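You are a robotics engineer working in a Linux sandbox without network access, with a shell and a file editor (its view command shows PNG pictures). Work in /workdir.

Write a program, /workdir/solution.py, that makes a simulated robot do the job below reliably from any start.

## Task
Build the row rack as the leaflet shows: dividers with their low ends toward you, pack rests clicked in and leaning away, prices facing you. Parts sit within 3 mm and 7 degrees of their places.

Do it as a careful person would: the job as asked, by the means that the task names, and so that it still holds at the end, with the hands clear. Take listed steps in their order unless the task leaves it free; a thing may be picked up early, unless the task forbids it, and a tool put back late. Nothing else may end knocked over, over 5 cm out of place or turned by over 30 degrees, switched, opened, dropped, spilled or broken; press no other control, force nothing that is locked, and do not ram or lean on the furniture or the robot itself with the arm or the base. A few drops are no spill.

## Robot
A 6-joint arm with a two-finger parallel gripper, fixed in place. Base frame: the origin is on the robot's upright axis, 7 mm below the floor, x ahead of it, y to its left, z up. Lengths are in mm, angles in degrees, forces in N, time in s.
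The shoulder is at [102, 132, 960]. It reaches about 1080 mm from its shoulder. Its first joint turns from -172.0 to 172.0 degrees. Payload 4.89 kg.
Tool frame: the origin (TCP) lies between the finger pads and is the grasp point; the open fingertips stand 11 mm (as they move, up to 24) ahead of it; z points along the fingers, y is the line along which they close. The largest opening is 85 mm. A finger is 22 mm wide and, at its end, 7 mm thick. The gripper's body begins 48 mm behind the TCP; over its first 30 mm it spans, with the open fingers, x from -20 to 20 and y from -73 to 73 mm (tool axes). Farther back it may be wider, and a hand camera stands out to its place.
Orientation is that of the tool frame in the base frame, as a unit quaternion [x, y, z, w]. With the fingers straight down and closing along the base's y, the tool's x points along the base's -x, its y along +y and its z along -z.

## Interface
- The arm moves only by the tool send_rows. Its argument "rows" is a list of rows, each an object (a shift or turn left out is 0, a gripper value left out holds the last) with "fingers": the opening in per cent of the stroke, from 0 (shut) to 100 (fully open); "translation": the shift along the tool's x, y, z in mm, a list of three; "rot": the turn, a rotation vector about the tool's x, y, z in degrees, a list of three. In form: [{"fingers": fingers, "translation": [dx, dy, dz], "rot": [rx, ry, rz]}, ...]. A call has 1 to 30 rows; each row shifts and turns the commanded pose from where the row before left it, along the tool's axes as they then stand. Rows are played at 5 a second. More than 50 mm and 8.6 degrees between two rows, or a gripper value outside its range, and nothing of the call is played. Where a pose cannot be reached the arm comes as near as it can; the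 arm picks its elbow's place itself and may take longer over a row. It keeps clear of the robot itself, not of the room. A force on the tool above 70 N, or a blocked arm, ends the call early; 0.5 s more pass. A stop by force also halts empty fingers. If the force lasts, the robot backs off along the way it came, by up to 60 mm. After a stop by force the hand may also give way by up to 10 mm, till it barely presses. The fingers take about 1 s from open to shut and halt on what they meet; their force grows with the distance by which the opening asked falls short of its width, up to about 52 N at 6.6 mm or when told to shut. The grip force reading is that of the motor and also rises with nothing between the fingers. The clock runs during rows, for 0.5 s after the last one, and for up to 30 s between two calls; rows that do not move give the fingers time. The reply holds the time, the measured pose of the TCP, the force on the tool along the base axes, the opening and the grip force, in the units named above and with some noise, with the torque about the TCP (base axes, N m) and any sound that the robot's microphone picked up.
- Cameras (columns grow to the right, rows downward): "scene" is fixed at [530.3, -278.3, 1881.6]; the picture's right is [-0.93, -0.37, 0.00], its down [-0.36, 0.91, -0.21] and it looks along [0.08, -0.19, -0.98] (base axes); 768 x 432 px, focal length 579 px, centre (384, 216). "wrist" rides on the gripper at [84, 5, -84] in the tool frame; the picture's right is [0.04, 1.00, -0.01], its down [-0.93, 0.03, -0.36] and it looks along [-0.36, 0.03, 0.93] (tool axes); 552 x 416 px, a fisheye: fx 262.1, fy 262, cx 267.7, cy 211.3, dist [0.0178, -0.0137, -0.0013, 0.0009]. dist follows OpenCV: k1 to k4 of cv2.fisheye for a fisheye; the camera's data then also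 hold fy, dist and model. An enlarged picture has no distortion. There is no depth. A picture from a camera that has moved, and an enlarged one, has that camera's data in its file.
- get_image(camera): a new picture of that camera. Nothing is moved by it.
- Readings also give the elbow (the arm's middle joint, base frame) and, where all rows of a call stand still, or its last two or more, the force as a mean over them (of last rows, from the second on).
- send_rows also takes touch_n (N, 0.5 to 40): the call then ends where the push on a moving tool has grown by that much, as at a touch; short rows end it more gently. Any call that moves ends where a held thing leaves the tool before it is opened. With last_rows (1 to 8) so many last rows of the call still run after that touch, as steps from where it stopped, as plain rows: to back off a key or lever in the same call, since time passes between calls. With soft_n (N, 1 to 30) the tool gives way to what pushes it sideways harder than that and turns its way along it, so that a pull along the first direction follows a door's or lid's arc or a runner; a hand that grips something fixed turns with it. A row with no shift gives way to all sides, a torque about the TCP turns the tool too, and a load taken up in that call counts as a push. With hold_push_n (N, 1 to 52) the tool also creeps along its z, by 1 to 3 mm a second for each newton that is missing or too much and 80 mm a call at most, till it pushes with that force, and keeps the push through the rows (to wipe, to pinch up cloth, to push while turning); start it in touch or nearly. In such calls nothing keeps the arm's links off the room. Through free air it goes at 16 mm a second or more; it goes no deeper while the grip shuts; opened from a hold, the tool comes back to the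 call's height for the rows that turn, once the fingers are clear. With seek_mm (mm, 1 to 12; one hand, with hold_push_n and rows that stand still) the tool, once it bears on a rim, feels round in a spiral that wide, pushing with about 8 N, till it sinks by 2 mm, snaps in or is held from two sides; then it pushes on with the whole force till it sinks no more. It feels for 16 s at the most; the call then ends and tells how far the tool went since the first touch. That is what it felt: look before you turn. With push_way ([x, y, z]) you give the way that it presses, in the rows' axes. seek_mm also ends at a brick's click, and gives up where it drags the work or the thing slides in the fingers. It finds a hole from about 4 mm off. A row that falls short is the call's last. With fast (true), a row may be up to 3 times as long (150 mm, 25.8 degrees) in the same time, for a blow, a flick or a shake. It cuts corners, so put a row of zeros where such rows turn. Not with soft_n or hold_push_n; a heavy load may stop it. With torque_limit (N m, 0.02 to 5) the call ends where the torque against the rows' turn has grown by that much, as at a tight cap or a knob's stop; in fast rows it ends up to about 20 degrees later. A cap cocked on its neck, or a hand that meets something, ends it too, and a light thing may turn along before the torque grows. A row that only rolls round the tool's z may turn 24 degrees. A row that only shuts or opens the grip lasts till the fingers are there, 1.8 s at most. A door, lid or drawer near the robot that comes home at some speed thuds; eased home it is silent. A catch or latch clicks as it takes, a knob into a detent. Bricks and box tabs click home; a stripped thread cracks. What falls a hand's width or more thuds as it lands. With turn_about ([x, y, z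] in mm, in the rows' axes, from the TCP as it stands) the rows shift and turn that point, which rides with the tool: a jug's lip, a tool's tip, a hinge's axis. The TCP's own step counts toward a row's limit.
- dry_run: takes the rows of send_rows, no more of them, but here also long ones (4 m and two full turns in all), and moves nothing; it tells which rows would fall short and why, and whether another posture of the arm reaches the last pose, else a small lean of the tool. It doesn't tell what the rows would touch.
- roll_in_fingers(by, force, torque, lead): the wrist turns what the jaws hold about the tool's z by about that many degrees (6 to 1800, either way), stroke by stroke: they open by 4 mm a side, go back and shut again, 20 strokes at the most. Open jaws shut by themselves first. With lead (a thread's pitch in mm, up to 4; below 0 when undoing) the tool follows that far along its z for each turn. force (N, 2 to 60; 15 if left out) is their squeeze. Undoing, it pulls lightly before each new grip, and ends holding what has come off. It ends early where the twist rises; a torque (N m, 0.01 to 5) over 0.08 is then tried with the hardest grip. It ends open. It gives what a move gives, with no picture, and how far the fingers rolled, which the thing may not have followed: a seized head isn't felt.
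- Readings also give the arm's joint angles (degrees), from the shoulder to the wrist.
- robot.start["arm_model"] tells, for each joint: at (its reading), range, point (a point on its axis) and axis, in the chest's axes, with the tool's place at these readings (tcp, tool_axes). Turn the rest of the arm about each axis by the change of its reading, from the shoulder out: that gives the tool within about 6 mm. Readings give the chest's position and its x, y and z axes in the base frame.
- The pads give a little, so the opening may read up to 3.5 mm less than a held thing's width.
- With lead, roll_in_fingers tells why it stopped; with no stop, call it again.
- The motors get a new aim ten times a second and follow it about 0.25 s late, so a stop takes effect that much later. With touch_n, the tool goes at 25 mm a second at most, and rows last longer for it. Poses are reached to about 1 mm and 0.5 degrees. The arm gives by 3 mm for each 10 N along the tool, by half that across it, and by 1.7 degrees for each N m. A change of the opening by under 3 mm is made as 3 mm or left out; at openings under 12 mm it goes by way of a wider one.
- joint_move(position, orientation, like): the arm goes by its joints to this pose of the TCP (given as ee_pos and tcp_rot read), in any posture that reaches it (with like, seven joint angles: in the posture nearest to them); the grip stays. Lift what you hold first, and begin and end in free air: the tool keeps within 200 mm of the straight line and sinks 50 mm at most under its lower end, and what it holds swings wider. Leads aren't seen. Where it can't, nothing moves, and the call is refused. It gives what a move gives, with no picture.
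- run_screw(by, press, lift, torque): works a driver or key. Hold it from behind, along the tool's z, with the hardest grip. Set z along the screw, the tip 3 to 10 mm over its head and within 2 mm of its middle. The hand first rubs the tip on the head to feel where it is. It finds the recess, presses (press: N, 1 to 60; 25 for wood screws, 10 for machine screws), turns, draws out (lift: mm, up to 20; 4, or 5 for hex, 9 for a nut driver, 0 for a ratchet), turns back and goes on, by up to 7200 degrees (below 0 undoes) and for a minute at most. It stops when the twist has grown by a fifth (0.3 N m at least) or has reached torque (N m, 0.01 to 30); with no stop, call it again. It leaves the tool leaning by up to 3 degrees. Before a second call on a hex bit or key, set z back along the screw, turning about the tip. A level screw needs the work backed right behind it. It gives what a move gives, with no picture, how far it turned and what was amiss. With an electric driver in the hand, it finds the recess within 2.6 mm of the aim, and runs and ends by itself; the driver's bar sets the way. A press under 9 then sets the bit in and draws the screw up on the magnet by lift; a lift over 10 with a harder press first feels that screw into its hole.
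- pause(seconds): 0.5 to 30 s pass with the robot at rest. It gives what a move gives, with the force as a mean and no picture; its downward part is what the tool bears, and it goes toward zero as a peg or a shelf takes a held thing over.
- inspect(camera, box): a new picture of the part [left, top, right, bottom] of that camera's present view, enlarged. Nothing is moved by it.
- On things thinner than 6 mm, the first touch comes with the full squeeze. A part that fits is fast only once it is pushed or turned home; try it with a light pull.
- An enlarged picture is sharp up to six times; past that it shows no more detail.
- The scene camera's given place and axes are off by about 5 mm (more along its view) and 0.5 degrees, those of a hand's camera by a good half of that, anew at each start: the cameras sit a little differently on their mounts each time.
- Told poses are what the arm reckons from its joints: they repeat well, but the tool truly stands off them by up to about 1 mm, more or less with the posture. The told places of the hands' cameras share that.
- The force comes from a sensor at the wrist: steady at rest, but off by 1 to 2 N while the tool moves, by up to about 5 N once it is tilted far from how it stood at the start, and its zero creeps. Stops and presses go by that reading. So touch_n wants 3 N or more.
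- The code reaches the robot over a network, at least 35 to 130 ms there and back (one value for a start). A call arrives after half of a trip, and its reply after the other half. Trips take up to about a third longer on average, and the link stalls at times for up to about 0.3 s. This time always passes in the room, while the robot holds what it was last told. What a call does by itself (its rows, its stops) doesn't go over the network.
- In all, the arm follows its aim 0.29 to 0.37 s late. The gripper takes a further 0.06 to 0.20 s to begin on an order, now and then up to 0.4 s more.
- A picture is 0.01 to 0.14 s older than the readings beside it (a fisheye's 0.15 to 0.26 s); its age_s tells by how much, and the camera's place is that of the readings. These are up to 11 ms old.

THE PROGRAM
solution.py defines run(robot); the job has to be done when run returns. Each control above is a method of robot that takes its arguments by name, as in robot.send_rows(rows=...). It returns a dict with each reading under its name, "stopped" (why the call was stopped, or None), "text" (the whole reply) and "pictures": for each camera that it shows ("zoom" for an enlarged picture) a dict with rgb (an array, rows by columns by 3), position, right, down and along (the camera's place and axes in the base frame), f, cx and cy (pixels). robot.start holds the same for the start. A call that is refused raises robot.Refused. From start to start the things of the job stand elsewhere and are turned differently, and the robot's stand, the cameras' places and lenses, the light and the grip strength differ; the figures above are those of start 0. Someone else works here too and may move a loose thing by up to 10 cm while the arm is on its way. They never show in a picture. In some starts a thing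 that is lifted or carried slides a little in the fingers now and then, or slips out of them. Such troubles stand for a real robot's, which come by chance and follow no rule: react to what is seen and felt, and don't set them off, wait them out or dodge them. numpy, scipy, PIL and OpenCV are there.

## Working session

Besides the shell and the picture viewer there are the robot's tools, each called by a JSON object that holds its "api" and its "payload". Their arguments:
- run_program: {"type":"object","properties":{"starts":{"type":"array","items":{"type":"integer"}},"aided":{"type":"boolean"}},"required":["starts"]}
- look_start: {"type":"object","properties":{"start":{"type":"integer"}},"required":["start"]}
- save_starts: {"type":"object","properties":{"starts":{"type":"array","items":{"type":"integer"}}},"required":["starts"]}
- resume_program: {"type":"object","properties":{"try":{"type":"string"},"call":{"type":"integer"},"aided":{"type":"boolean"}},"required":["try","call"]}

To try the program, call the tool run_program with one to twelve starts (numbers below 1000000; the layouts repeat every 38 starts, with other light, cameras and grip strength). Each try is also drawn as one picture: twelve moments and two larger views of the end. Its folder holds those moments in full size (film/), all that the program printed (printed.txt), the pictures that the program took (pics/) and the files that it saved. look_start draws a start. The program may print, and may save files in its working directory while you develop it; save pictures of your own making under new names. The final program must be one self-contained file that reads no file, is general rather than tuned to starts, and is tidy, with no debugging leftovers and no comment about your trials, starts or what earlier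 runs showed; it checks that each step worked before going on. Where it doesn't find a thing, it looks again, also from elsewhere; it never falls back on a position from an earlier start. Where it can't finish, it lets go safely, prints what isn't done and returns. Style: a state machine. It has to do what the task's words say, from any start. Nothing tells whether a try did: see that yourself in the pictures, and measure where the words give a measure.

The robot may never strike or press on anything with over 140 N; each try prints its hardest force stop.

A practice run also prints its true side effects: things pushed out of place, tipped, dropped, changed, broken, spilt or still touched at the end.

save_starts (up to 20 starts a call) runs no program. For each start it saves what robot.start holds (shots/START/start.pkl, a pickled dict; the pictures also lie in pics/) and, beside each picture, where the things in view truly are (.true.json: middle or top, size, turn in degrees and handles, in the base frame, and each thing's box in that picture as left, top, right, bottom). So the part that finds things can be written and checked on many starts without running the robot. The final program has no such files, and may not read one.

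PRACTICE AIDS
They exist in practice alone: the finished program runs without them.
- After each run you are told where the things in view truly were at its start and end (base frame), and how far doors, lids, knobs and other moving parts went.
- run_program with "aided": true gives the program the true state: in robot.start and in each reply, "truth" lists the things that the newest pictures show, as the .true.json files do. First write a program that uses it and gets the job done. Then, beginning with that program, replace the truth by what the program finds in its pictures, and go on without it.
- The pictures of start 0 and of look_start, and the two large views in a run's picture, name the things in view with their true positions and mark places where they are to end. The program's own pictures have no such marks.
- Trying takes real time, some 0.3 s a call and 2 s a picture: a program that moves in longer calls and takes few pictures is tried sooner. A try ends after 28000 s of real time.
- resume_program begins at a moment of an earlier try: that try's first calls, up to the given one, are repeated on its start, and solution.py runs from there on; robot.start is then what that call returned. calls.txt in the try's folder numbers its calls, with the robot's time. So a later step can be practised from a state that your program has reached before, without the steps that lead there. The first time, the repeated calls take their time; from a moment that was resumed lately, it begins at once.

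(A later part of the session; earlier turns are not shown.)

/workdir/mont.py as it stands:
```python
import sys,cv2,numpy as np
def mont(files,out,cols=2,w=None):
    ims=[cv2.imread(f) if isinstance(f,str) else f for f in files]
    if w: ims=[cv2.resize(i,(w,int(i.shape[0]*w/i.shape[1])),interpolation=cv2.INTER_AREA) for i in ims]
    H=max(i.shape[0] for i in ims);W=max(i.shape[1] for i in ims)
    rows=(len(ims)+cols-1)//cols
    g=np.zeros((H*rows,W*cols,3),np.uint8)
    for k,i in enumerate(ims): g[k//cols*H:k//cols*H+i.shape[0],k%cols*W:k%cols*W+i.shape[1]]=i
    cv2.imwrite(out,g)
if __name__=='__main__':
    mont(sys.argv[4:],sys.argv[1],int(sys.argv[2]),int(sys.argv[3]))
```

View /workdir/pics/m.png

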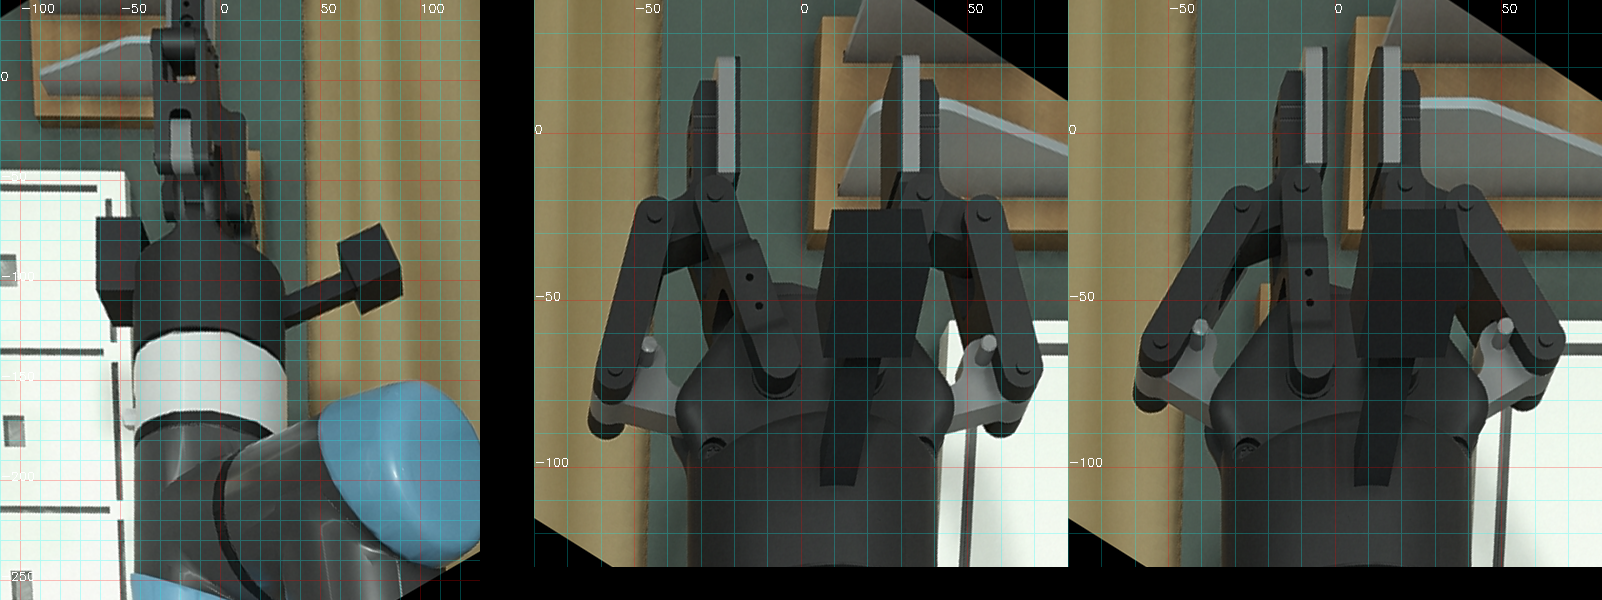

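View /workdir/pics/m2.png

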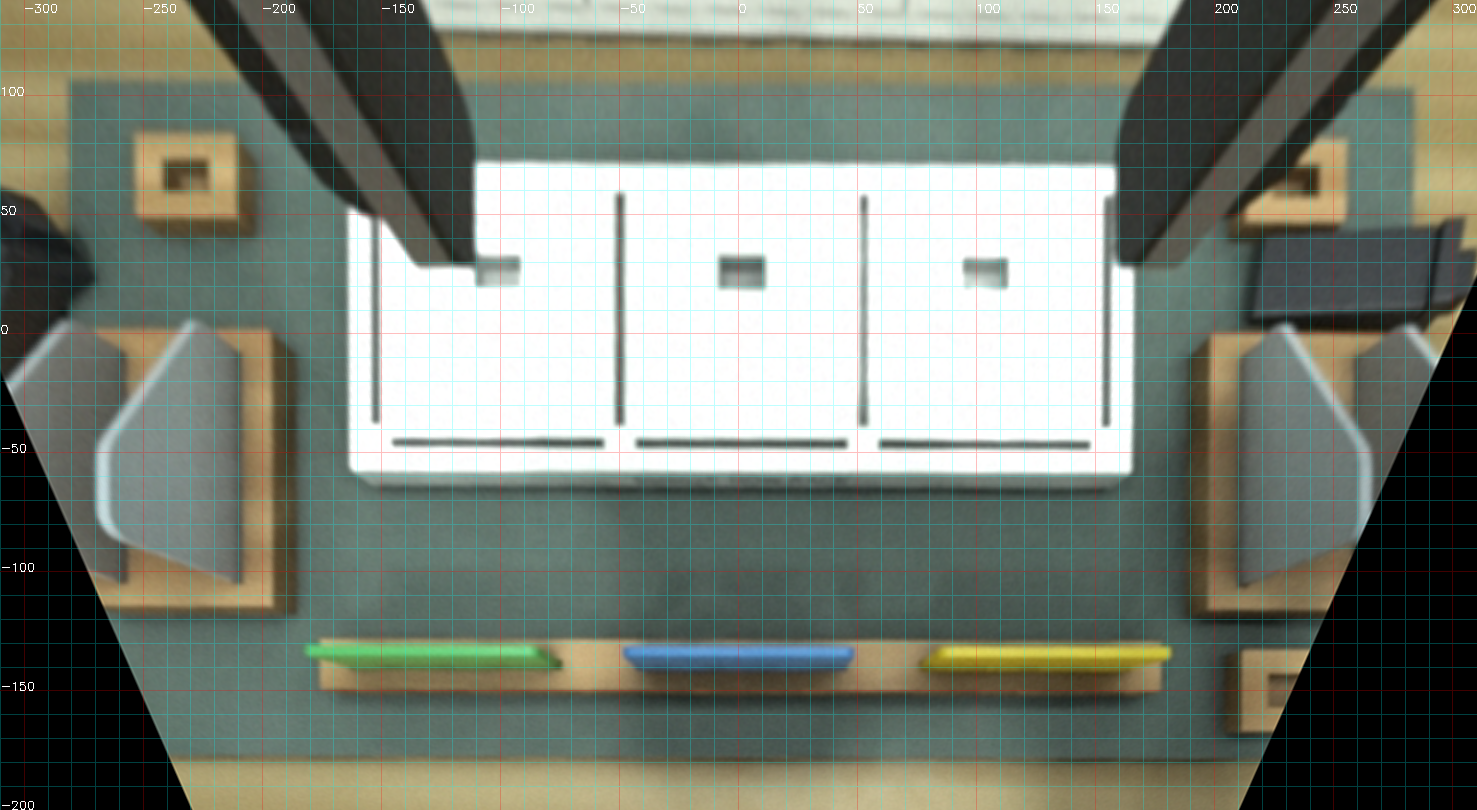

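```bash
cd /workdir; mkdir -p src; cat > src/10_geom.py <<'EOF'
import itertools

import cv2
import numpy as np
from scipy.spatial import ConvexHull
from scipy.spatial.transform import Rotation

X, Y, Z = np.eye(3)


# --------------------------------------------------------------------------- poses (4 x 4, mm and degrees)

def unit(v):
    v = np.asarray(v, float)
    return v / np.maximum(np.linalg.norm(v, axis=-1, keepdims=True), 1e-9)


def pose(rotation=None, position=(0, 0, 0)):
    T = np.eye(4)
    if rotation is not None:
        T[:3, :3] = rotation
    T[:3, 3] = position
    return T


def shift(x=0.0, y=0.0, z=0.0):
    return pose(None, (x, y, z))


def turn(rotvec):
    return pose(cv2.Rodrigues(np.radians(np.asarray(rotvec, float)))[0])


def rotvec_of(T):
    return Rotation.from_matrix(T[:3, :3]).as_rotvec(degrees=True)


def twist(six):
    """The pose made of a shift (first three values) and a rotation vector (last three)."""
    return shift(*six[:3]) @ turn(six[3:6])


def inverse(T):
    return pose(T[:3, :3].T, -T[:3, :3].T @ T[:3, 3])


def apply(T, points):
    return np.asarray(points, float) @ T[:3, :3].T + T[:3, 3]


def gap(A, B):
    """Distance and angle between two poses."""
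    D = inverse(A) @ B
    return np.linalg.norm(D[:3, 3]), np.linalg.norm(rotvec_of(D))


def blend(A, B, share):
    T = A @ turn(share * rotvec_of(inverse(A) @ B))
    T[:3, 3] = A[:3, 3] + share * (B[:3, 3] - A[:3, 3])
    return T


def heading(v):
    return np.degrees(np.arctan2(v[1], v[0]))


def angle_between(a, b):
    return np.degrees(np.arccos(np.clip(unit(a) @ unit(b), -1, 1)))


# --------------------------------------------------------------------------- shapes

def box(x, y, z):
    return np.array(list(itertools.product(x, y, z)), float)


def block(cx, cy, length, width, z):
    return box((cx - length / 2, cx + length / 2), (cy - width / 2, cy + width / 2), z)


def rim(cx, cy, length, width, z):
    return block(cx, cy, length, width, (z,))[[0, 1, 3, 2]]


def rounded(corners):
    """Outline of a convex polygon given as (x, y, corner radius)."""
    corners = np.array(corners, float)
    outline = []
    for i, (x, y, radius) in enumerate(corners):
        here = np.array([x, y])
        a, b = unit(corners[i - 1, :2] - here), unit(corners[(i + 1) % len(corners), :2] - here)
        half = np.arccos(a @ b) / 2
        centre = here + unit(a + b) * radius / np.sin(half)
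        first, last = (here + d * radius / np.tan(half) - centre for d in (a, b))
        outline += [centre + radius * unit(first + t * (last - first)) for t in np.linspace(0, 1, 5)]
    return np.array(outline)


class Shape:
    """Convex solids, with points along the edges that a camera can make out."""

    def __init__(self, solids, rims=(), spacing=3.0):
        self.solids = [np.asarray(s, float) for s in solids]
        self.corners = np.vstack(self.solids)
        self.planes, edges = [], []
        for solid in self.solids:
            hull = ConvexHull(solid)
            self.planes.append(np.unique(hull.equations.round(5), axis=0))
            for i, j in ((i, j) for i, row in enumerate(hull.neighbors) for j in row if j > i):
                first, second = hull.equations[i, :3], hull.equations[j, :3]
                if first @ second < 0.9999:
                    a, b = np.intersect1d(hull.simplices[i], hull.simplices[j])
                    edges.append((solid[a], solid[b], first, second))
        for loop in rims:
            edges += [(loop[i - 1], loop[i], Z, -Z) for i in range(len(loop))]
        rows = []
        for a, b, first, second in edges:
            length = np.linalg.norm(b - a)
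            count = int(round(length / spacing))
            rows += [(a + (b - a) * (i + 0.5) / count, (b - a) / length, first, second) for i in range(count)]
        self.points, self.tangents, self.side_a, self.side_b = (np.array(c) for c in zip(*rows))

    def distance(self, points):
        """About how far points (in the shape's frame) lie outside the shape; negative inside."""
        return np.min([(points @ p[:, :3].T + p[:, 3]).max(axis=1) for p in self.planes], axis=0)

    def hides(self, eye, points, grow=-0.15):
        """Which points (in the shape's frame) the shape hides from the eye."""
        hidden = np.zeros(len(points), bool)
        for planes in self.planes:
            start = points @ planes[:, :3].T + planes[:, 3] - grow
            slope = (eye - points) @ planes[:, :3].T
            slope[np.abs(slope) < 1e-9] = 1e-9
            cross = -start / slope
            enter = np.where(slope < 0, cross, 0).max(axis=1)
            leave = np.where(slope > 0, cross, 1).min(axis=1)
            hidden |= np.maximum(enter, 0) < np.minimum(leave, 1)
        return hidden

    def visible(self, eye):
        """Which edge points show from the eye (in the shape's frame): outlines and sharp creases."""
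        sight = unit(eye - self.points)
        a, b = (sight * self.side_a).sum(axis=1), (sight * self.side_b).sum(axis=1)
        sharp = (self.side_a * self.side_b).sum(axis=1) < 0.85
        shown = (np.maximum(a, b) > 0.02) & (sharp | (np.minimum(a, b) < 0))
        return shown & ~self.hides(eye, self.points)

EOF
cat > dev/shapefit.py <<'EOF'
import pickle,sys,os
exec(open('/workdir/src/10_geom.py').read())
from scipy.optimize import least_squares
class V:
    def __init__(s,p):
        s.rgb=p['rgb'];s.f,s.cx,s.cy=p['f'],p['cx']-.5,p['cy']-.5
        R=Rotation.from_matrix(np.array([p['right'],p['down'],p['along']]).T).as_matrix()
        s.T0=pose(R,p['position']);s.wrist=s.rgb.shape[1]!=768
        s.img=np.sqrt(s.rgb.astype('f4')+4)
    def proj(s,P,corr):
        c=apply(inverse(s.T0@twist(corr)),P);return c[:,:2]/c[:,2:]*s.f+[s.cx,s.cy],c[:,2]
def match(v,uv,n,reach):
    step=max(1,reach/12)
    img=cv2.GaussianBlur(v.img,(0,0),max(.8,step*.8))
    o=np.arange(-int(reach/step)-2,int(reach/step)+3)*step
    t=n[:,::-1]*[1,-1];prof=0
    for a in (-3,0,3):
        q=(uv[:,None]+n[:,None]*o[None,:,None]+t[:,None]*a).astype('f4')
        prof=prof+cv2.remap(img,q[...,0],q[...,1],cv2.INTER_LINEAR,borderMode=cv2.BORDER_REPLICATE)/3
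    g=np.linalg.norm(prof[:,2:]-prof[:,:-2],axis=2);o=o[2:-2]
    l,c,r=g[:,:-2],g[:,1:-1],g[:,2:]
    sc=((c>=l)&(c>=r))*np.sqrt(c)*np.exp(-(o/reach)**2)
    i=sc.argmax(1);k=np.arange(len(i));l,c,r=l[k,i],c[k,i],r[k,i]
    return o[i]+step*.5*(l-r)/np.minimum(l-2*c+r,-1e-6),c*(sc.max(1)>0)
def fit(views,build,x0,sig,reaches,corr_of,spacing=3,mask=None):
    """build(x)->(solids,rims,T)"""
    x=np.array(x0,float);sig=np.array(sig,float)
    for reach in reaches:
        so,ri,T=build(x);sh=Shape(so,ri,spacing)
        V0=np.vstack(list(so)+list(ri))
        # barycentric weights of samples in the vertices
        W=np.zeros((len(sh.points),len(V0)))
        grp=np.concatenate([[g]*len(s) for g,s in enumerate(list(so)+list(ri))])
        for i,(p,t) in enumerate(zip(sh.points,sh.tangents)):
            d=V0-p;al=d@t;on=np.linalg.norm(d-al[:,None]*t,axis=1)<1e-5
            for g in np.unique(grp[on]):
                A=np.where(on&(al<0)&(grp==g))[0];B=np.where(on&(al>0)&(grp==g))[0]
                if len(A) and len(B):break
            a=A[al[A].argmax()];b=B[al[B].argmin()];w=-al[a]/(al[b]-al[a]);W[i,a]=1-w;W[i,b]=w
        obs=[]
        for j,v in enumerate(views):
            c=corr_of(x,j);eye=apply(inverse(T),(v.T0@twist(c))[:3,3]);m=sh.visible(eye)
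            uv,z=v.proj(apply(T,sh.points),c);u2,_=v.proj(apply(T,sh.points+sh.tangents),c)
            m&=(uv>6).all(1)&(uv[:,0]<v.rgb.shape[1]-6)&(uv[:,1]<v.rgb.shape[0]-6)&(z>0)
            if mask: m&=mask(sh.points,apply(T,sh.points))
            if m.sum()==0: continue
            n=unit(u2-uv)[m][:,::-1]*[1,-1];uv=uv[m]
            d,g=match(v,uv,n,max(2.5,reach*v.f/z[m].mean()))
            ok=g>.15
            obs.append((j,W[m][ok],uv[ok]+n[ok]*d[ok,None],n[ok]))
        def res(x):
            so,ri,T=build(x);Vv=apply(T,np.vstack(list(so)+list(ri)))
            return np.concatenate([((views[j].proj(w@Vv,corr_of(x,j))[0]-q)*n).sum(1) for j,w,q,n in obs])
        for it in range(4):
            r=res(x);J=np.array([(res(x+np.eye(len(x))[i]*1e-3)-r)/1e-3 for i in range(len(x))]).T
            w=1/(1+(r/max(.7,reach))**2)**2*.3
            H=J.T@(J*w[:,None])+np.diag(1/sig**2)
            x=x-np.linalg.solve(H,J.T@(w*r)+(x-x0)/sig**2)
    r=res(x);print('n',len(r),'med',np.median(abs(r)).round(2),'inl',(abs(r)<1).mean().round(2))
    return x,np.sqrt(np.diag(np.linalg.inv(H)))
def draw(v,sh,T,c,gain=1):
    im=np.ascontiguousarray((255*(v.rgb[:,:,::-1]/255)**gain).astype('u1'))
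    m=sh.visible(apply(inverse(T),(v.T0@twist(c))[:3,3]));uv,z=v.proj(apply(T,sh.points[m]),c)
    for p in uv[z>0]:
        if abs(p).max()<2000: cv2.circle(im,tuple((p*16).round().astype(int)),12,(0,0,255),-1,cv2.LINE_AA,4)
    return im
EOF
cat > dev/fit1.py <<'EOF'
exec(open('/workdir/dev/shapefit.py').read())
from mont import mont
L=pickle.load(open('runs/007_start4/log.pkl','rb'))
vs=[V(L[i][1]) for i in (0,1,2,3,4,5,6,7,11,12,13,14)]
P=dict(L=323.5,W=126,H=17.6,pitch=100,dy=3,dl=96,dw=4.5,fy=-52,fl=88.5,fw=4.5,sy=18,sl=19,sw=13)
def base(p):
    so=[block(0,0,p['L'],p['W'],(-p['H'],0))]
    ri=[rim((i-1.5)*p['pitch'],p['dy'],p['dw'],p['dl'],0) for i in range(4)]+[rim((i-1)*p['pitch'],p['fy'],p['fl'],p['fw'],0) for i in range(3)]+[rim((i-1)*p['pitch'],p['sy'],p['sl'],p['sw'],0) for i in range(3)]
    return so,ri
def run(P,f,x0,reaches,sg=2):
    K=list(P);n=len(vs)
    def build(x):
        so,ri=f(dict(zip(K,x[12+6*n:])));return so,ri,shift(720,49,775)@turn(Z*-104)@twist(x[:6])
    corr=lambda x,j:x[6:12]+x[12+6*j:18+6*j]
    x,s=fit(vs,build,np.r_[x0,list(P.values())],[3,3,3,.05,.05,1]+[3]*3+[.5]*3+[.2,.2,.2,.03,.03,.03]*n+[sg]*len(K),reaches,corr,spacing=4)
    print(x[:12].round(2),s[:12].round(2));print(x[12:12+6*n].reshape(-1,6).round(2));print({k:(round(float(a),2),round(float(b),2)) for k,a,b in zip(K,x[12+6*n:],s[12+6*n:])})
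    return x[:12+6*n],dict(zip(K,x[12+6*n:])),build(x),[corr(x,j) for j in range(n)]
x,P,_,_=run(P,base,np.zeros(12+6*len(vs)),[8,6,4,3,2,1,.6],sg=.7)
P.update(my=-33,ml=590,mw=295,mh=9,hz=-2,rx=233,ry=62,ry2=-157,rl=42,rw=34,sl2=19,sw2=13,Dx=233,Dy=-62,Dl=78,Dw=116,Fy=-143,Fl=345,Fw=19)
def full(p):
    so,ri=base(p);z=(-p['H'],p['hz'])
    so+=[block(0,p['my'],p['ml'],p['mw'],(-p['H']-p['mh'],-p['H'])),block(0,p['Fy'],p['Fl'],p['Fw'],z)]+[block(s*p['Dx'],p['Dy'],p['Dl'],p['Dw'],z) for s in (-1,1)]
    for a,b in ((-p['rx'],p['ry']),(p['rx'],p['ry']),(p['rx'],p['ry2'])):
        so.append(block(a,b,p['rl'],p['rw'],z));ri.append(rim(a,b,p['sl2'],p['sw2'],p['hz']))
    return so,ri
x,P,(so,ri,T),C=run(P,full,x,[4,3,2,2,1,.6,.6])
pickle.dump((x,P,T),open('dev/cal4.pkl','wb'))
sh=Shape(so,ri,3)
mont([draw(vs[j],sh,T,C[j]) for j in (0,3,7,8,9,11)],'pics/m.png',3)
EOF
time PYTHONPATH=. python3 dev/fit1.py
```

```text
Traceback (most recent call last):
  File "/workdir/dev/fit1.py", line 1, in <module>
    exec(open('/workdir/dev/shapefit.py').read())
    ~~~~^^^^^^^^^^^^^^^^^^^^^^^^^^^^^^^^^^^^^^^^^
  File "<string>", line 2, in <module>
  File "<string>", line 3, in <module>
ModuleNotFoundError: No module named 'cv2'

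real	0m0.032s
user	0m0.026s
sys	0m0.004s
```

View /workdir/pics/m.png

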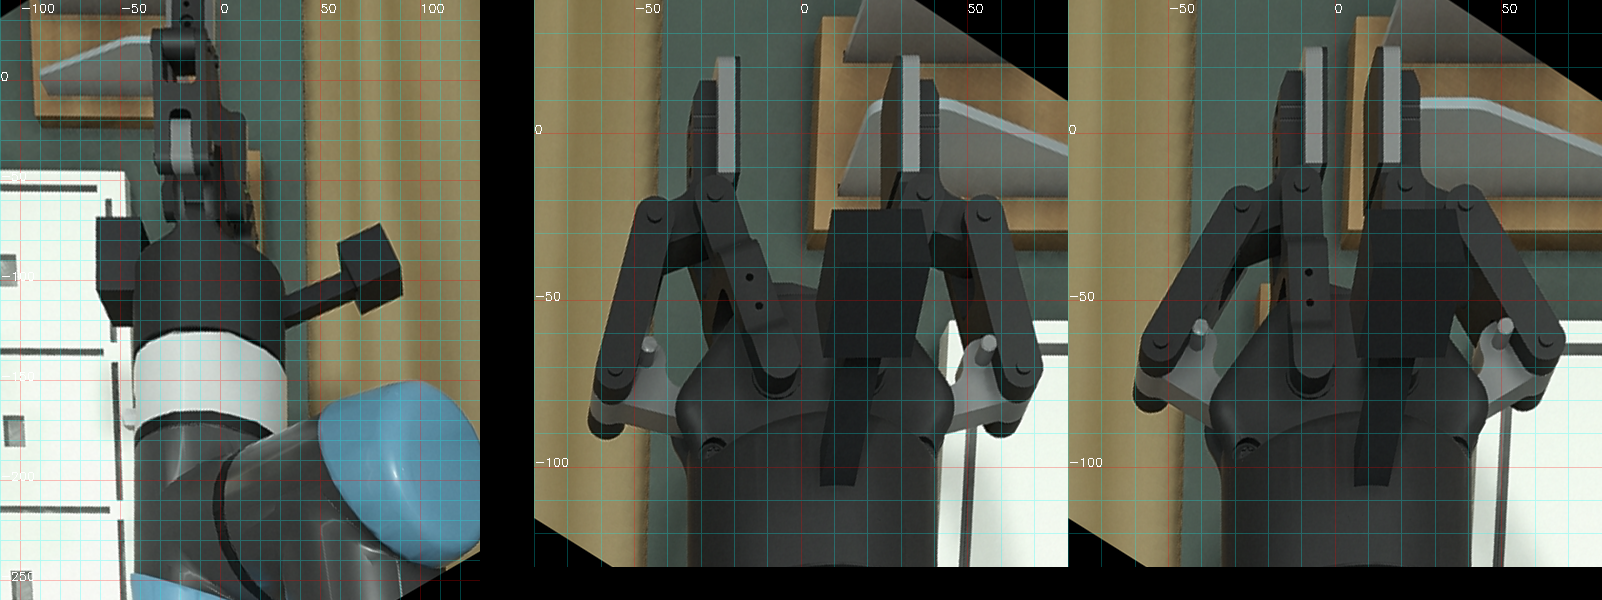

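```bash
cd /workdir; sed -i '1s/.*/import pickle,sys,os; sys.path.insert(0,"\/workdir")/' dev/shapefit.py; time python3 dev/fit1.py
```

```text
n 2801 med 0.26 inl 0.88
[ 0.43  0.8  -1.07  0.03  0.02 -0.06  1.58 -0.72  2.3   0.74 -0.14 -0.15] [0.19 0.22 0.36 0.05 0.04 0.05 0.38 0.38 0.31 0.08 0.07 0.05]
[[ 0.   -0.04  0.08  0.01  0.   -0.  ]
 [ 0.02 -0.03  0.1   0.01  0.   -0.  ]
 [ 0.03 -0.09 -0.06  0.01  0.    0.  ]
 [-0.09  0.09 -0.01 -0.01 -0.01  0.  ]
 [-0.    0.03 -0.03 -0.   -0.    0.01]
 [-0.08 -0.12 -0.05  0.02 -0.01 -0.  ]
 [ 0.02 -0.01 -0.   -0.    0.    0.  ]
 [ 0.    0.    0.    0.    0.    0.  ]
 [ 0.    0.    0.    0.    0.    0.  ]
 [ 0.01  0.26 -0.03 -0.04  0.   -0.01]
 [ 0.01 -0.06  0.01  0.01  0.    0.  ]
 [ 0.09 -0.04 -0.01  0.    0.01  0.  ]]
{'L': (324.53, 0.29), 'W': (125.87, 0.2), 'H': (16.18, 0.12), 'pitch': (101.11, 0.09), 'dy': (3.39, 0.25), 'dl': (95.48, 0.46), 'dw': (4.32, 0.06), 'fy': (-58.31, 0.11), 'fl': (88.26, 0.48), 'fw': (9.27, 0.07), 'sy': (18.48, 0.14), 'sl': (19.26, 0.35), 'sw': (13.24, 0.26)}
n 4909 med 0.26 inl 0.84
[ 0.22  0.94 -1.13  0.09  0.01  0.    1.57 -1.27  2.43  0.61 -0.11 -0.19] [0.15 0.18 0.28 0.04 0.03 0.03 0.27 0.3  0.27 0.05 0.05 0.03]
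[[-0.    0.03  0.11  0.    0.    0.  ]
 [ 0.01  0.03  0.21 -0.    0.    0.  ]
 [ 0.06 -0.19 -0.13  0.02  0.01 -0.  ]
 [-0.06  0.07 -0.05 -0.   -0.01 -0.  ]
 [ 0.03  0.09 -0.07 -0.01  0.    0.  ]
 [-0.13 -0.16 -0.02  0.02 -0.01 -0.01]
 [-0.01 -0.11  0.07  0.02 -0.    0.  ]
 [-0.08 -0.07 -0.03  0.01 -0.01  0.  ]
 [ 0.01  0.09 -0.02 -0.01  0.    0.  ]
 [-0.11  0.32 -0.12 -0.06 -0.01 -0.01]
 [ 0.17 -0.    0.02  0.    0.02  0.  ]
 [ 0.1  -0.11  0.03  0.01  0.    0.  ]]
{'L': (324.53, 0.25), 'W': (126.32, 0.19), 'H': (16.26, 0.09), 'pitch': (101.11, 0.08), 'dy': (3.22, 0.28), 'dl': (95.47, 0.55), 'dw': (4.33, 0.06), 'fy': (-58.55, 0.1), 'fl': (88.07, 0.65), 'fw': (9.35, 0.07), 'sy': (18.52, 0.14), 'sl': (19.72, 0.29), 'sw': (13.67, 0.26), 'my': (-34.08, 0.12), 'ml': (591.54, 0.4), 'mw': (293.73, 0.28), 'mh': (8.54, 0.14), 'hz': (-1.37, 0.1), 'rx': (233.32, 0.22), 'ry': (58.79, 0.4), 'ry2': (-156.5, 0.16), 'rl': (42.73, 0.34), 'rw': (34.84, 0.19), 'sl2': (18.17, 0.4), 'sw2': (12.7, 0.47), 'Dx': (233.62, 0.16), 'Dy': (-62.24, 0.13), 'Dl': (76.29, 0.16), 'Dw': (114.68, 0.14), 'Fy': (-143.17, 0.13), 'Fl': (344.87, 1.28), 'Fw': (21.12, 0.11)}
real	0m5.744s
user	0m9.566s
sys	0m0.206s
```

```bash
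cd /workdir; sed -i 's/^x,P,_,_=run.*/x0=np.zeros(12+6*len(vs));x0[:12]=[.2,.9,-1.1,0,0,0,1.6,-1.3,2.4,.6,-.1,-.2];P.update(pitch=101.1,L=324.5,H=17.3,fy=-51.5);x,P,_,_=run(P,base,x0,[2,2,1.5,1,.6],sg=.7)/; s/\[4,3,2,2,1,.6,.6\]/[2,2,2,1.5,1,1,.6,.6]/; s/ry=62/ry=59/' dev/fit1.py; python3 dev/fit1.py | grep -v '^ \[\|^\[\['
cat > dev/fit2.py <<'EOF'
exec(open('/workdir/dev/shapefit.py').read())
from mont import mont
L=pickle.load(open('runs/007_start4/log.pkl','rb'))
xc,PB,TB=pickle.load(open('dev/cal4.pkl','rb'))
def run(vs,P,f,T0,sp,reaches,sg=2,mask=None,gain=.6):
    K=list(P);n=len(vs)
    def build(x):
        so,ri=f(dict(zip(K,x[6+6*n:])));return so,ri,T0@twist(x[:6])
    corr=lambda x,j:xc[6:12]+x[6+6*j:12+6*j]
    x,s=fit(vs,build,np.r_[np.zeros(6+6*n),list(P.values())],list(sp)+[.15,.15,.15,.02,.02,.02]*n+[sg]*len(K),reaches,corr,spacing=1.5,mask=mask)
    print(x[:6].round(2));print({k:(round(float(a),2),round(float(b),2)) for k,a,b in zip(K,x[6+6*n:],s[6+6*n:])})
    so,ri,T=build(x);sh=Shape(so,ri,1.5);print((inverse(TB)@T).round(3))
    return [draw(vs[j],sh,T,corr(x,j),gain) for j in range(n)]
def rest(p):
    w=p['w']/2
    wedge=[(s*w,y,z) for s in (-1,1) for y,z in ((p['yf'],p['fh']),(p['yb'],p['fh']),(p['ytb'],p['top']),(p['yt'],p['top']))]
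    ten=np.vstack([block(0,p['ty'],p['tl'],p['tw'],(0,-p['th']+p['ch'])),block(0,p['ty'],p['tl']-2*p['cw'],p['tw']-2*p['cw'],(-p['th'],))])
    return [block(0,0,p['fl'],p['fw'],(0,p['fh'])),np.array(wedge),ten],[]
if __name__=='__main__':
    P=dict(w=33,yf=-13.5,yb=13.5,ytb=13.5,yt=5,fh=6,top=68,fl=34,fw=30.5,tl=18.5,tw=12.5,th=10,ch=2,cw=1.2,ty=0)
    T0=shift(514,-234,756)@turn(Z*-95)@turn(X*110)@shift(0,0,-29)
    ims=run([V(L[i][1]) for i in (8,9,10,11)],P,rest,T0,[2]*6,[3,2,2,1.5,1,1,.6,.5,.5])
    def div(p):
        o=rounded([(-p['L']/2,0,.5),(p['L']/2,0,.5),(p['L']/2,p['H'],p['r1']),(p['a'],p['H'],p['r2']),(-p['L']/2,p['h'],p['r3'])])
        return [np.array([(x,s*p['t']/2,z) for s in (-1,1) for x,z in o])],[]
    P=dict(L=95,H=71,a=15,h=32,r1=8,r2=15,r3=6,t=4)
    T0=TB@shift(210,-62,-15)@turn(Z*-90)
    ims+=run([V(L[i][1]) for i in (14,12,13)],P,div,T0,[2,2,.01,.1,.1,.1],[3,3,2,2,1.5,1,1,.6,.5,.5],sg=4,mask=lambda p,w:p[:,2]>15,gain=1)[:2]
    mont(ims,'pics/m.png',3)
EOF
python3 dev/fit2.py
```

```text
n 2820 med 0.28 inl 0.89
[ 0.34  0.94 -1.36  0.01  0.01 -0.04  1.64 -1.08  2.37  0.69 -0.14 -0.18] [0.19 0.22 0.36 0.05 0.04 0.05 0.38 0.38 0.31 0.08 0.07 0.05]
{'L': (324.83, 0.29), 'W': (126.3, 0.2), 'H': (16.12, 0.12), 'pitch': (101.2, 0.09), 'dy': (3.28, 0.24), 'dl': (95.65, 0.45), 'dw': (4.33, 0.06), 'fy': (-51.69, 0.11), 'fl': (88.63, 0.29), 'fw': (4.38, 0.07), 'sy': (18.44, 0.14), 'sl': (19.23, 0.35), 'sw': (13.4, 0.26)}
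n 4911 med 0.28 inl 0.83
[ 0.17  0.98 -1.32  0.07  0.    0.01  1.61 -1.41  2.44  0.61 -0.11 -0.21] [0.15 0.18 0.28 0.04 0.03 0.04 0.28 0.3  0.27 0.05 0.05 0.03]
{'L': (324.76, 0.26), 'W': (126.51, 0.19), 'H': (16.21, 0.09), 'pitch': (101.18, 0.08), 'dy': (3.21, 0.28), 'dl': (95.64, 0.56), 'dw': (4.34, 0.06), 'fy': (-51.8, 0.1), 'fl': (88.71, 0.3), 'fw': (4.37, 0.07), 'sy': (18.53, 0.14), 'sl': (19.72, 0.3), 'sw': (13.77, 0.25), 'my': (-34.13, 0.12), 'ml': (591.93, 0.41), 'mw': (294.01, 0.29), 'mh': (8.51, 0.15), 'hz': (-1.36, 0.1), 'rx': (233.12, 0.22), 'ry': (58.42, 0.49), 'ry2': (-157.36, 0.17), 'rl': (43.09, 0.28), 'rw': (33.49, 0.2), 'sl2': (17.8, 0.27), 'sw2': (13.99, 0.39), 'Dx': (233.76, 0.16), 'Dy': (-62.34, 0.13), 'Dl': (76.35, 0.17), 'Dw': (114.73, 0.14), 'Fy': (-143.28, 0.14), 'Fl': (343.26, 1.16), 'Fw': (21.15, 0.11)}
n 1183 med 0.54 inl 0.66
[ 0.81 -0.32  0.21 -1.02  0.41  0.25]
{'w': (33.55, 0.06), 'yf': (-12.49, 0.18), 'yb': (14.81, 0.12), 'ytb': (12.65, 0.23), 'yt': (3.74, 0.24), 'fh': (6.87, 0.05), 'top': (67.79, 0.07), 'fl': (33.88, 0.11), 'fw': (29.53, 0.19), 'tl': (19.02, 0.15), 'tw': (13.78, 0.26), 'th': (10.24, 0.13), 'ch': (1.36, 0.15), 'cw': (2.55, 0.58), 'ty': (-0.41, 0.16)}
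[[ 9.87000e-01  4.60000e-02  1.55000e-01  3.20792e+02]
 [ 1.62000e-01 -3.21000e-01 -9.33000e-01 -1.05528e+02]
 [ 6.00000e-03  9.46000e-01 -3.24000e-01 -7.99700e+00]
 [ 0.00000e+00  0.00000e+00  0.00000e+00  1.00000e+00]]
n 561 med 0.25 inl 0.83
[ 0.37 -0.22  0.    0.01  0.01 -0.06]
{'L': (95.24, 0.15), 'H': (72.15, 0.16), 'a': (19.1, 0.25), 'h': (34.95, 0.2), 'r1': (7.47, 0.42), 'r2': (15.23, 3.45), 'r3': (3.45, 1.14), 't': (3.79, 0.08)}
[[-1.00000e-03  1.00000e+00 -0.00000e+00  2.09776e+02]
 [-1.00000e+00 -1.00000e-03 -0.00000e+00 -6.23690e+01]
 [-0.00000e+00  0.00000e+00  1.00000e+00 -1.50000e+01]
 [ 0.00000e+00  0.00000e+00  0.00000e+00  1.00000e+00]]
```

View /workdir/pics/m.png

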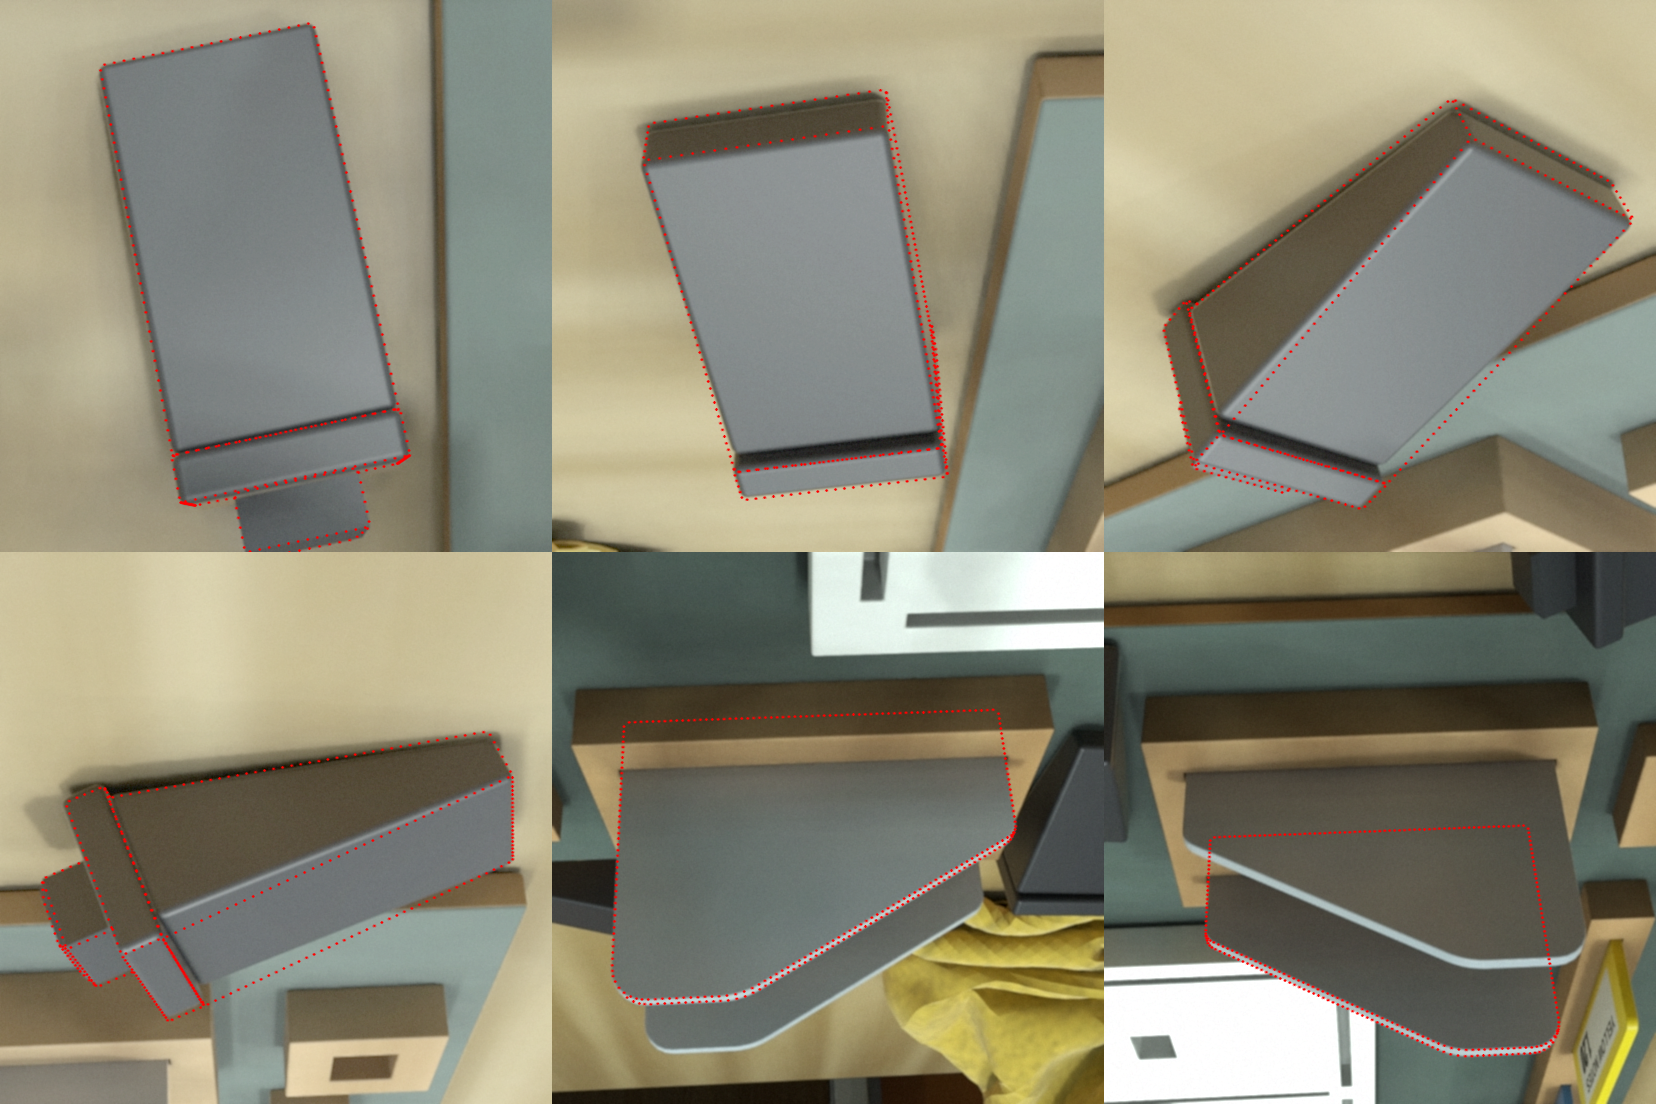

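```bash
cd /workdir; cat > src/20_arm.py <<'EOF'

# --------------------------------------------------------------------------- the arm

STROKE = 85.0                 # largest opening of the fingers
ROW_MM, ROW_DEG = 42.0, 7.5   # longest step of one row


class Trouble(Exception):
    """A step did not work out."""


class Kinematics:
    """Closed-form kinematics of the six-joint arm, elbow up, with its lengths taken from the arm model."""

    def __init__(self, start):
        model = start["arm_model"]
        points = np.delete(np.array(model["point"], float), 2, axis=0) + start["chest position"]
        axes = unit(np.delete(np.array(model["axis"], float), 2, axis=0))
        tcp = np.array(model["tcp"]) + start["chest position"]
        across = axes[1]
        self.origin = points[0]
        self.upper, self.fore = (np.linalg.norm(np.cross(points[i + 1] - points[i], across)) for i in (1, 2))
        self.side = (points[4] - self.origin) @ across
        self.link = abs((tcp - points[4]) @ axes[4])
        self.tool = (tcp - points[4]) @ axes[5]
        self.low, self.high = np.delete(np.array(model["range"], float), 2, axis=0).T + [[2.5], [-2.5]]
        self.low[[2, 4]], self.high[4] = (14.0, 18.0), 162.0   # clear of the stretched elbow and wrist

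    def _frame(self, q):
        q1, q2, q3, q4 = np.radians(q[:4])
        out, across = np.array([np.cos(q1), np.sin(q1), 0]), np.array([-np.sin(q1), np.cos(q1), 0])
        pitch = q2 + q3 - q4
        elbow = self.origin + self.upper * (out * np.sin(q2) + Z * np.cos(q2))
        wrist = elbow + self.fore * (out * np.sin(q2 + q3) + Z * np.cos(q2 + q3))
        return elbow, wrist, across, out * np.cos(pitch) - Z * np.sin(pitch)

    def forward(self, q):
        _, wrist, across, link = self._frame(q)
        q5, q6 = np.radians(q[4:])
        z = across * np.cos(q5) - np.cross(link, across) * np.sin(q5)
        x = -link * np.cos(q6) - np.cross(z, link) * np.sin(q6)
        return pose(np.column_stack([x, np.cross(z, x), z]),
                    wrist + self.side * across + self.link * link + self.tool * z)

    def solve(self, T):
        """The joint angles for a tool pose, or None if it is out of reach."""
        x, z = T[:3, 0], T[:3, 2]
        centre = T[:3, 3] - self.tool * z - self.origin
        radius = np.hypot(centre[0], centre[1])
        if radius < 2 * self.side:
            return None
        q1 = np.arctan2(centre[1], centre[0]) - np.arcsin(self.side / radius)
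        out, across = np.array([np.cos(q1), np.sin(q1), 0]), np.array([-np.sin(q1), np.cos(q1), 0])
        pitch = np.arctan2(-z @ out, -z[2])
        link = out * np.cos(pitch) - Z * np.sin(pitch)
        far, up = (centre - self.link * link) @ out, (centre - self.link * link)[2]
        bend = (far ** 2 + up ** 2 - self.upper ** 2 - self.fore ** 2) / (2 * self.upper * self.fore)
        if abs(bend) >= 1:
            return None
        q3 = np.arccos(bend)
        q2 = np.arctan2(far, up) - np.arctan2(self.fore * np.sin(q3), self.upper + self.fore * bend)
        q6 = np.arctan2(-T[:3, 1] @ -link, -x @ link)
        q = np.degrees([q1, q2, q3, q2 + q3 - pitch, np.arccos(np.clip(z @ across, -1, 1)), q6])
        return q if np.all((q >= self.low) & (q <= self.high)) else None

    def spheres(self, q):
        """Centres and radii of spheres that wrap the forearm and the wrist."""
        elbow, wrist, across, link = self._frame(q)
        centres = [elbow + t * (wrist - elbow) for t in np.linspace(0, 1, 6)]
        centres += [wrist + 0.5 * self.side * across]
        centres += [wrist + self.side * across + t * self.link * link for t in (0, 0.5, 1)]
        return np.array(centres), np.array([75, 55, 55, 55, 55, 62, 52, 62, 52, 62], float)


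class Arm:
    """Sends the tool along poses and keeps the newest readings."""

    def __init__(self, robot):
        self.robot = robot
        self.kinematics = Kinematics(robot.start)
        self.read(robot.start)
        self.aim = self.tool

    def read(self, reply):
        self.tool = pose(Rotation.from_quat(reply["tcp_rot"]).as_matrix(), reply["ee_pos"])
        self.joints = np.delete(np.array(reply["joint angles"], float), 2)
        self.force = np.array(reply.get("mean force", reply["force"]), float)
        self.opening = reply["opening"]
        self.stopped = reply["stopped"]
        self.reply = reply
        return reply

EOF
cat > dev/ex2_lib.py <<'EOF'
import pickle
LOG=[]
class A(Arm):
    def follow(s,poses,f=None,rest=0,tag='',**k):
        rows=[];c=s.tool
        for T in poses:
            D=inverse(c)@T;rows.append(dict(translation=D[:3,3].tolist(),rot=rotvec_of(D).tolist()));c=T
            if f is not None: rows[-1]['fingers']=f/.85
        rows+=[dict(translation=[0,0,0])]*rest
        for i in range(0,len(rows),30): s.read(s.robot.send_rows(rows=rows[i:i+30],**k))
        s.say(tag,c)
    def say(s,tag,c=None):
        r=s.reply;e=''
        if c is not None: e='err %s %s'%((s.tool-c)[:3,3].round(1),rotvec_of(inverse(c)@s.tool).round(1))
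        ex={k:v for k,v in r.items() if k not in('stopped','text','t','ee_pos','tcp_rot','force','mean force','wrist_torque','opening','gripper_force','joint angles','elbow','chest position','chest axes','truth','pictures')}
        print(tag,'p',apply(inverse(TB),s.tool[:3,3]).round(1),e,'F',(s.force@TB[:3,:3]).round(1),'M',(np.array(r['wrist_torque'])@TB[:3,:3]).round(2),'op',s.opening,r['gripper_force'],s.stopped,ex or '')
    def line(s,T,step=20,**k):
        d,a=gap(s.tool,T);n=int(max(1,np.ceil(d/step),np.ceil(a/7)));s.follow([blend(s.tool,T,(i+1)/n) for i in range(n)],**k)
    def travel(s,T,**k):
        K=s.kinematics;q0=K.solve(s.tool);q1=K.solve(T);print('q',q1.round())
        n=2
        while True:
            P=[K.forward(q0+(q1-q0)*i/n) for i in range(n+1)]
            g=np.array([gap(a,b) for a,b in zip(P,P[1:])]).max(0)
            if g[0]<42 and g[1]<7.5:break
            n+=1
        s.follow(P[1:],rest=2,**k)
    def grip(s,mm): s.read(s.robot.send_rows(rows=[dict(fingers=mm/.85)]));s.say('grip')
    def rows(s,rows,tag='',**k): s.read(s.robot.send_rows(rows=rows,**k));s.say(tag)
    def zoom(s,h,dy=0,name=''):
        w=s.robot.start['pictures']['wrist'];cx,cy=w['cx'],w['cy']+dy
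        r=s.robot.inspect(camera='wrist',box=[cx-h,cy-h,cx+h,cy+h]);LOG.append((name,r['pictures']['zoom'],s.tool,s.opening));pickle.dump(LOG,open('log.pkl','wb'))
    def szoom(s,P,h,name='',what=None):
        c=s.robot.start['pictures']['scene'];d=P-c['position'];z=d@c['along']
        x=d@c['right']/z*c['f']+c['cx'];y=d@c['down']/z*c['f']+c['cy'];h=h/z*c['f']
        r=s.robot.inspect(camera='scene',box=[max(0,x-h*16/9),max(0,y-h),min(768,x+h*16/9),min(432,y+h)])
        LOG.append((name,r['pictures']['zoom'],s.tool,s.opening));pickle.dump(LOG,open('log.pkl','wb'))
        for o in r.get('truth',[]):
            if o['name']==what and np.linalg.norm(o['centre']-P)<60: print('  truth',apply(inverse(TB),o['centre']).round(1),o['yaw']+104,o['tilt'],o['foot_top_z'])
def G_rest(al,tip,cam=1):
    a=np.radians(al);z=np.array([0,-np.sin(a),-np.cos(a)]);x=cam*np.array([0,np.cos(a),-np.sin(a)])
    return pose(np.column_stack([x,np.cross(z,x),z]),np.array(tip)-22*z)
def G_top(x,p): return pose(np.column_stack([x,np.cross(-Z,x),-Z]),p)
up=lambda h:shift(0,0,h)
TB=shift(720,49,775)@turn(Z*-104)@twist(np.array([.25,.95,-1.33,0,0,0]))
EOF
cat src/10_geom.py src/20_arm.py dev/ex2_lib.py > solution.py; cat >> solution.py <<'EOF'
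def run(robot):
    a=A(robot);K=a.kinematics;print(vars(K),K.solve(a.tool),a.joints,gap(K.forward(K.solve(a.tool)),a.tool))
    TR=shift(514,-234,756)@turn(Z*-95)@turn(X*110)@shift(0.8,0,-29)
    G=G_rest(62,(0,6.5,36))
    T=TR@G;print('tipz',apply(T,[[-11,0,22]]))
    a.travel(up(60)@T@shift(0,0,-50),f=50);a.line(T@shift(0,0,-30),rest=2);a.zoom(90,60,'pre')
    a.line(T,step=5,touch_n=6,tag='approach');a.grip(0);a.zoom(90,60,'held')
    a.line(up(120)@T,rest=2,tag='lift');a.zoom(90,40,'held')
    a.szoom(a.tool[:3,3],50,'held','pack rest')
    H=TB@shift(233.2,-157,-1.36)@turn(Z*180)
    a.travel(up(120)@H@G);a.zoom(90,40,'held');a.szoom(a.tool[:3,3],50,'held','pack rest')
    a.line(up(15)@H@G,rest=3);a.line(up(13)@H@G,rest=2);a.zoom(90,40,'over');a.szoom(H[:3,3],50,'over','pack rest')
    a.line(up(-2)@H@G,step=1.5,touch_n=6,tag='into holder');a.rows([{'translation':[0,0,0]}]*3,'still');a.zoom(90,40,'in')
    a.grip(50);a.line(a.tool@shift(0,0,-50),step=10);a.szoom(H[:3,3]+30*Z,50,'stand','pack rest');a.zoom(90,40,'stand')
    a.line(up(120)@a.tool)
    G=G_rest(0,(0,4,38),-1)
    a.travel(up(90)@H@G);a.line(up(35)@H@G,rest=2);a.zoom(70,20,'top');a.line(H@G,step=5,touch_n=6);a.grip(0);a.zoom(90,40,'held')
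    a.line(up(15)@H@G,step=3,tag='out');a.line(up(120)@H@G)
    S=TB@shift(0,18.5,0)
    a.travel(up(120)@S@G);a.line(up(15)@S@G,rest=3);a.line(up(13)@S@G,rest=2);a.zoom(90,40,'over');a.szoom(S[:3,3]+30*Z,50,'over','pack rest')
    a.line(up(-2)@S@G,step=1.5,touch_n=6,tag='into socket');a.rows([{'translation':[0,0,0]}]*3,'still')
    for i in range(12):
        a.rows([{'translation':[0,0,1.5]}],'push')
        if a.force[2]>50:break
    a.rows([{'translation':[0,0,0]}]*3,'still');a.zoom(90,40,'in')
    a.line(S@G,tag='relax');a.grip(50);a.line(up(100)@a.tool);a.szoom(S[:3,3]+30*Z,50,'done','pack rest')
    D=TB@shift(209.8,-62.4,-14)@turn(Z*-90);G=G_top(-X,(20,0,68))
    a.travel(up(70)@D@G,f=20);a.line(up(30)@D@G,rest=2);a.line(D@G,step=5,touch_n=6);a.grip(0);a.line(up(20)@D@G,step=3,tag='out');a.line(up(120)@D@G)
    S=TB@shift(50.6,3.25,-12)@turn(Z*90)
    a.travel(up(150)@S@G@turn(X*50));a.szoom(apply(a.tool,[20,0,35]),55,'div','row divider')
    a.travel(up(120)@S@G);a.line(up(17)@S@G,rest=3);a.line(up(15)@S@G,rest=2);a.zoom(130,0,'over')
    a.line(up(-5)@S@G,step=1.5,touch_n=6,tag='into slot');a.rows([{'translation':[0,0,0]}]*3,'still')
    a.grip(20);a.line(up(100)@a.tool);a.szoom(S[:3,3]+30*Z,55,'done','row divider')
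    D=TB@shift(0,-143.3,-14)@turn(Z*180);G=G_top(X,(0,0,48))
    a.travel(up(90)@D@G,f=20);a.line(up(30)@D@G,rest=2);a.line(D@G,step=5,touch_n=6);a.grip(0);a.line(up(20)@D@G,step=3,tag='out');a.line(up(120)@D@G)
    S=TB@shift(-101.2,-51.75,-12)
    a.travel(up(150)@S@G@turn(X*-45));a.szoom(apply(a.tool,[0,0,25]),50,'fence','price fence')
    a.travel(up(120)@S@G);a.line(up(17)@S@G,rest=3);a.line(up(15)@S@G,rest=2);a.zoom(130,0,'over')
    a.line(up(-5)@S@G,step=1.5,touch_n=6,tag='into slot');a.rows([{'translation':[0,0,0]}]*3,'still')
    a.grip(20);a.line(up(100)@a.tool);a.szoom(S[:3,3]+20*Z,55,'done','price fence')
EOF
```

```text
(no output)
```

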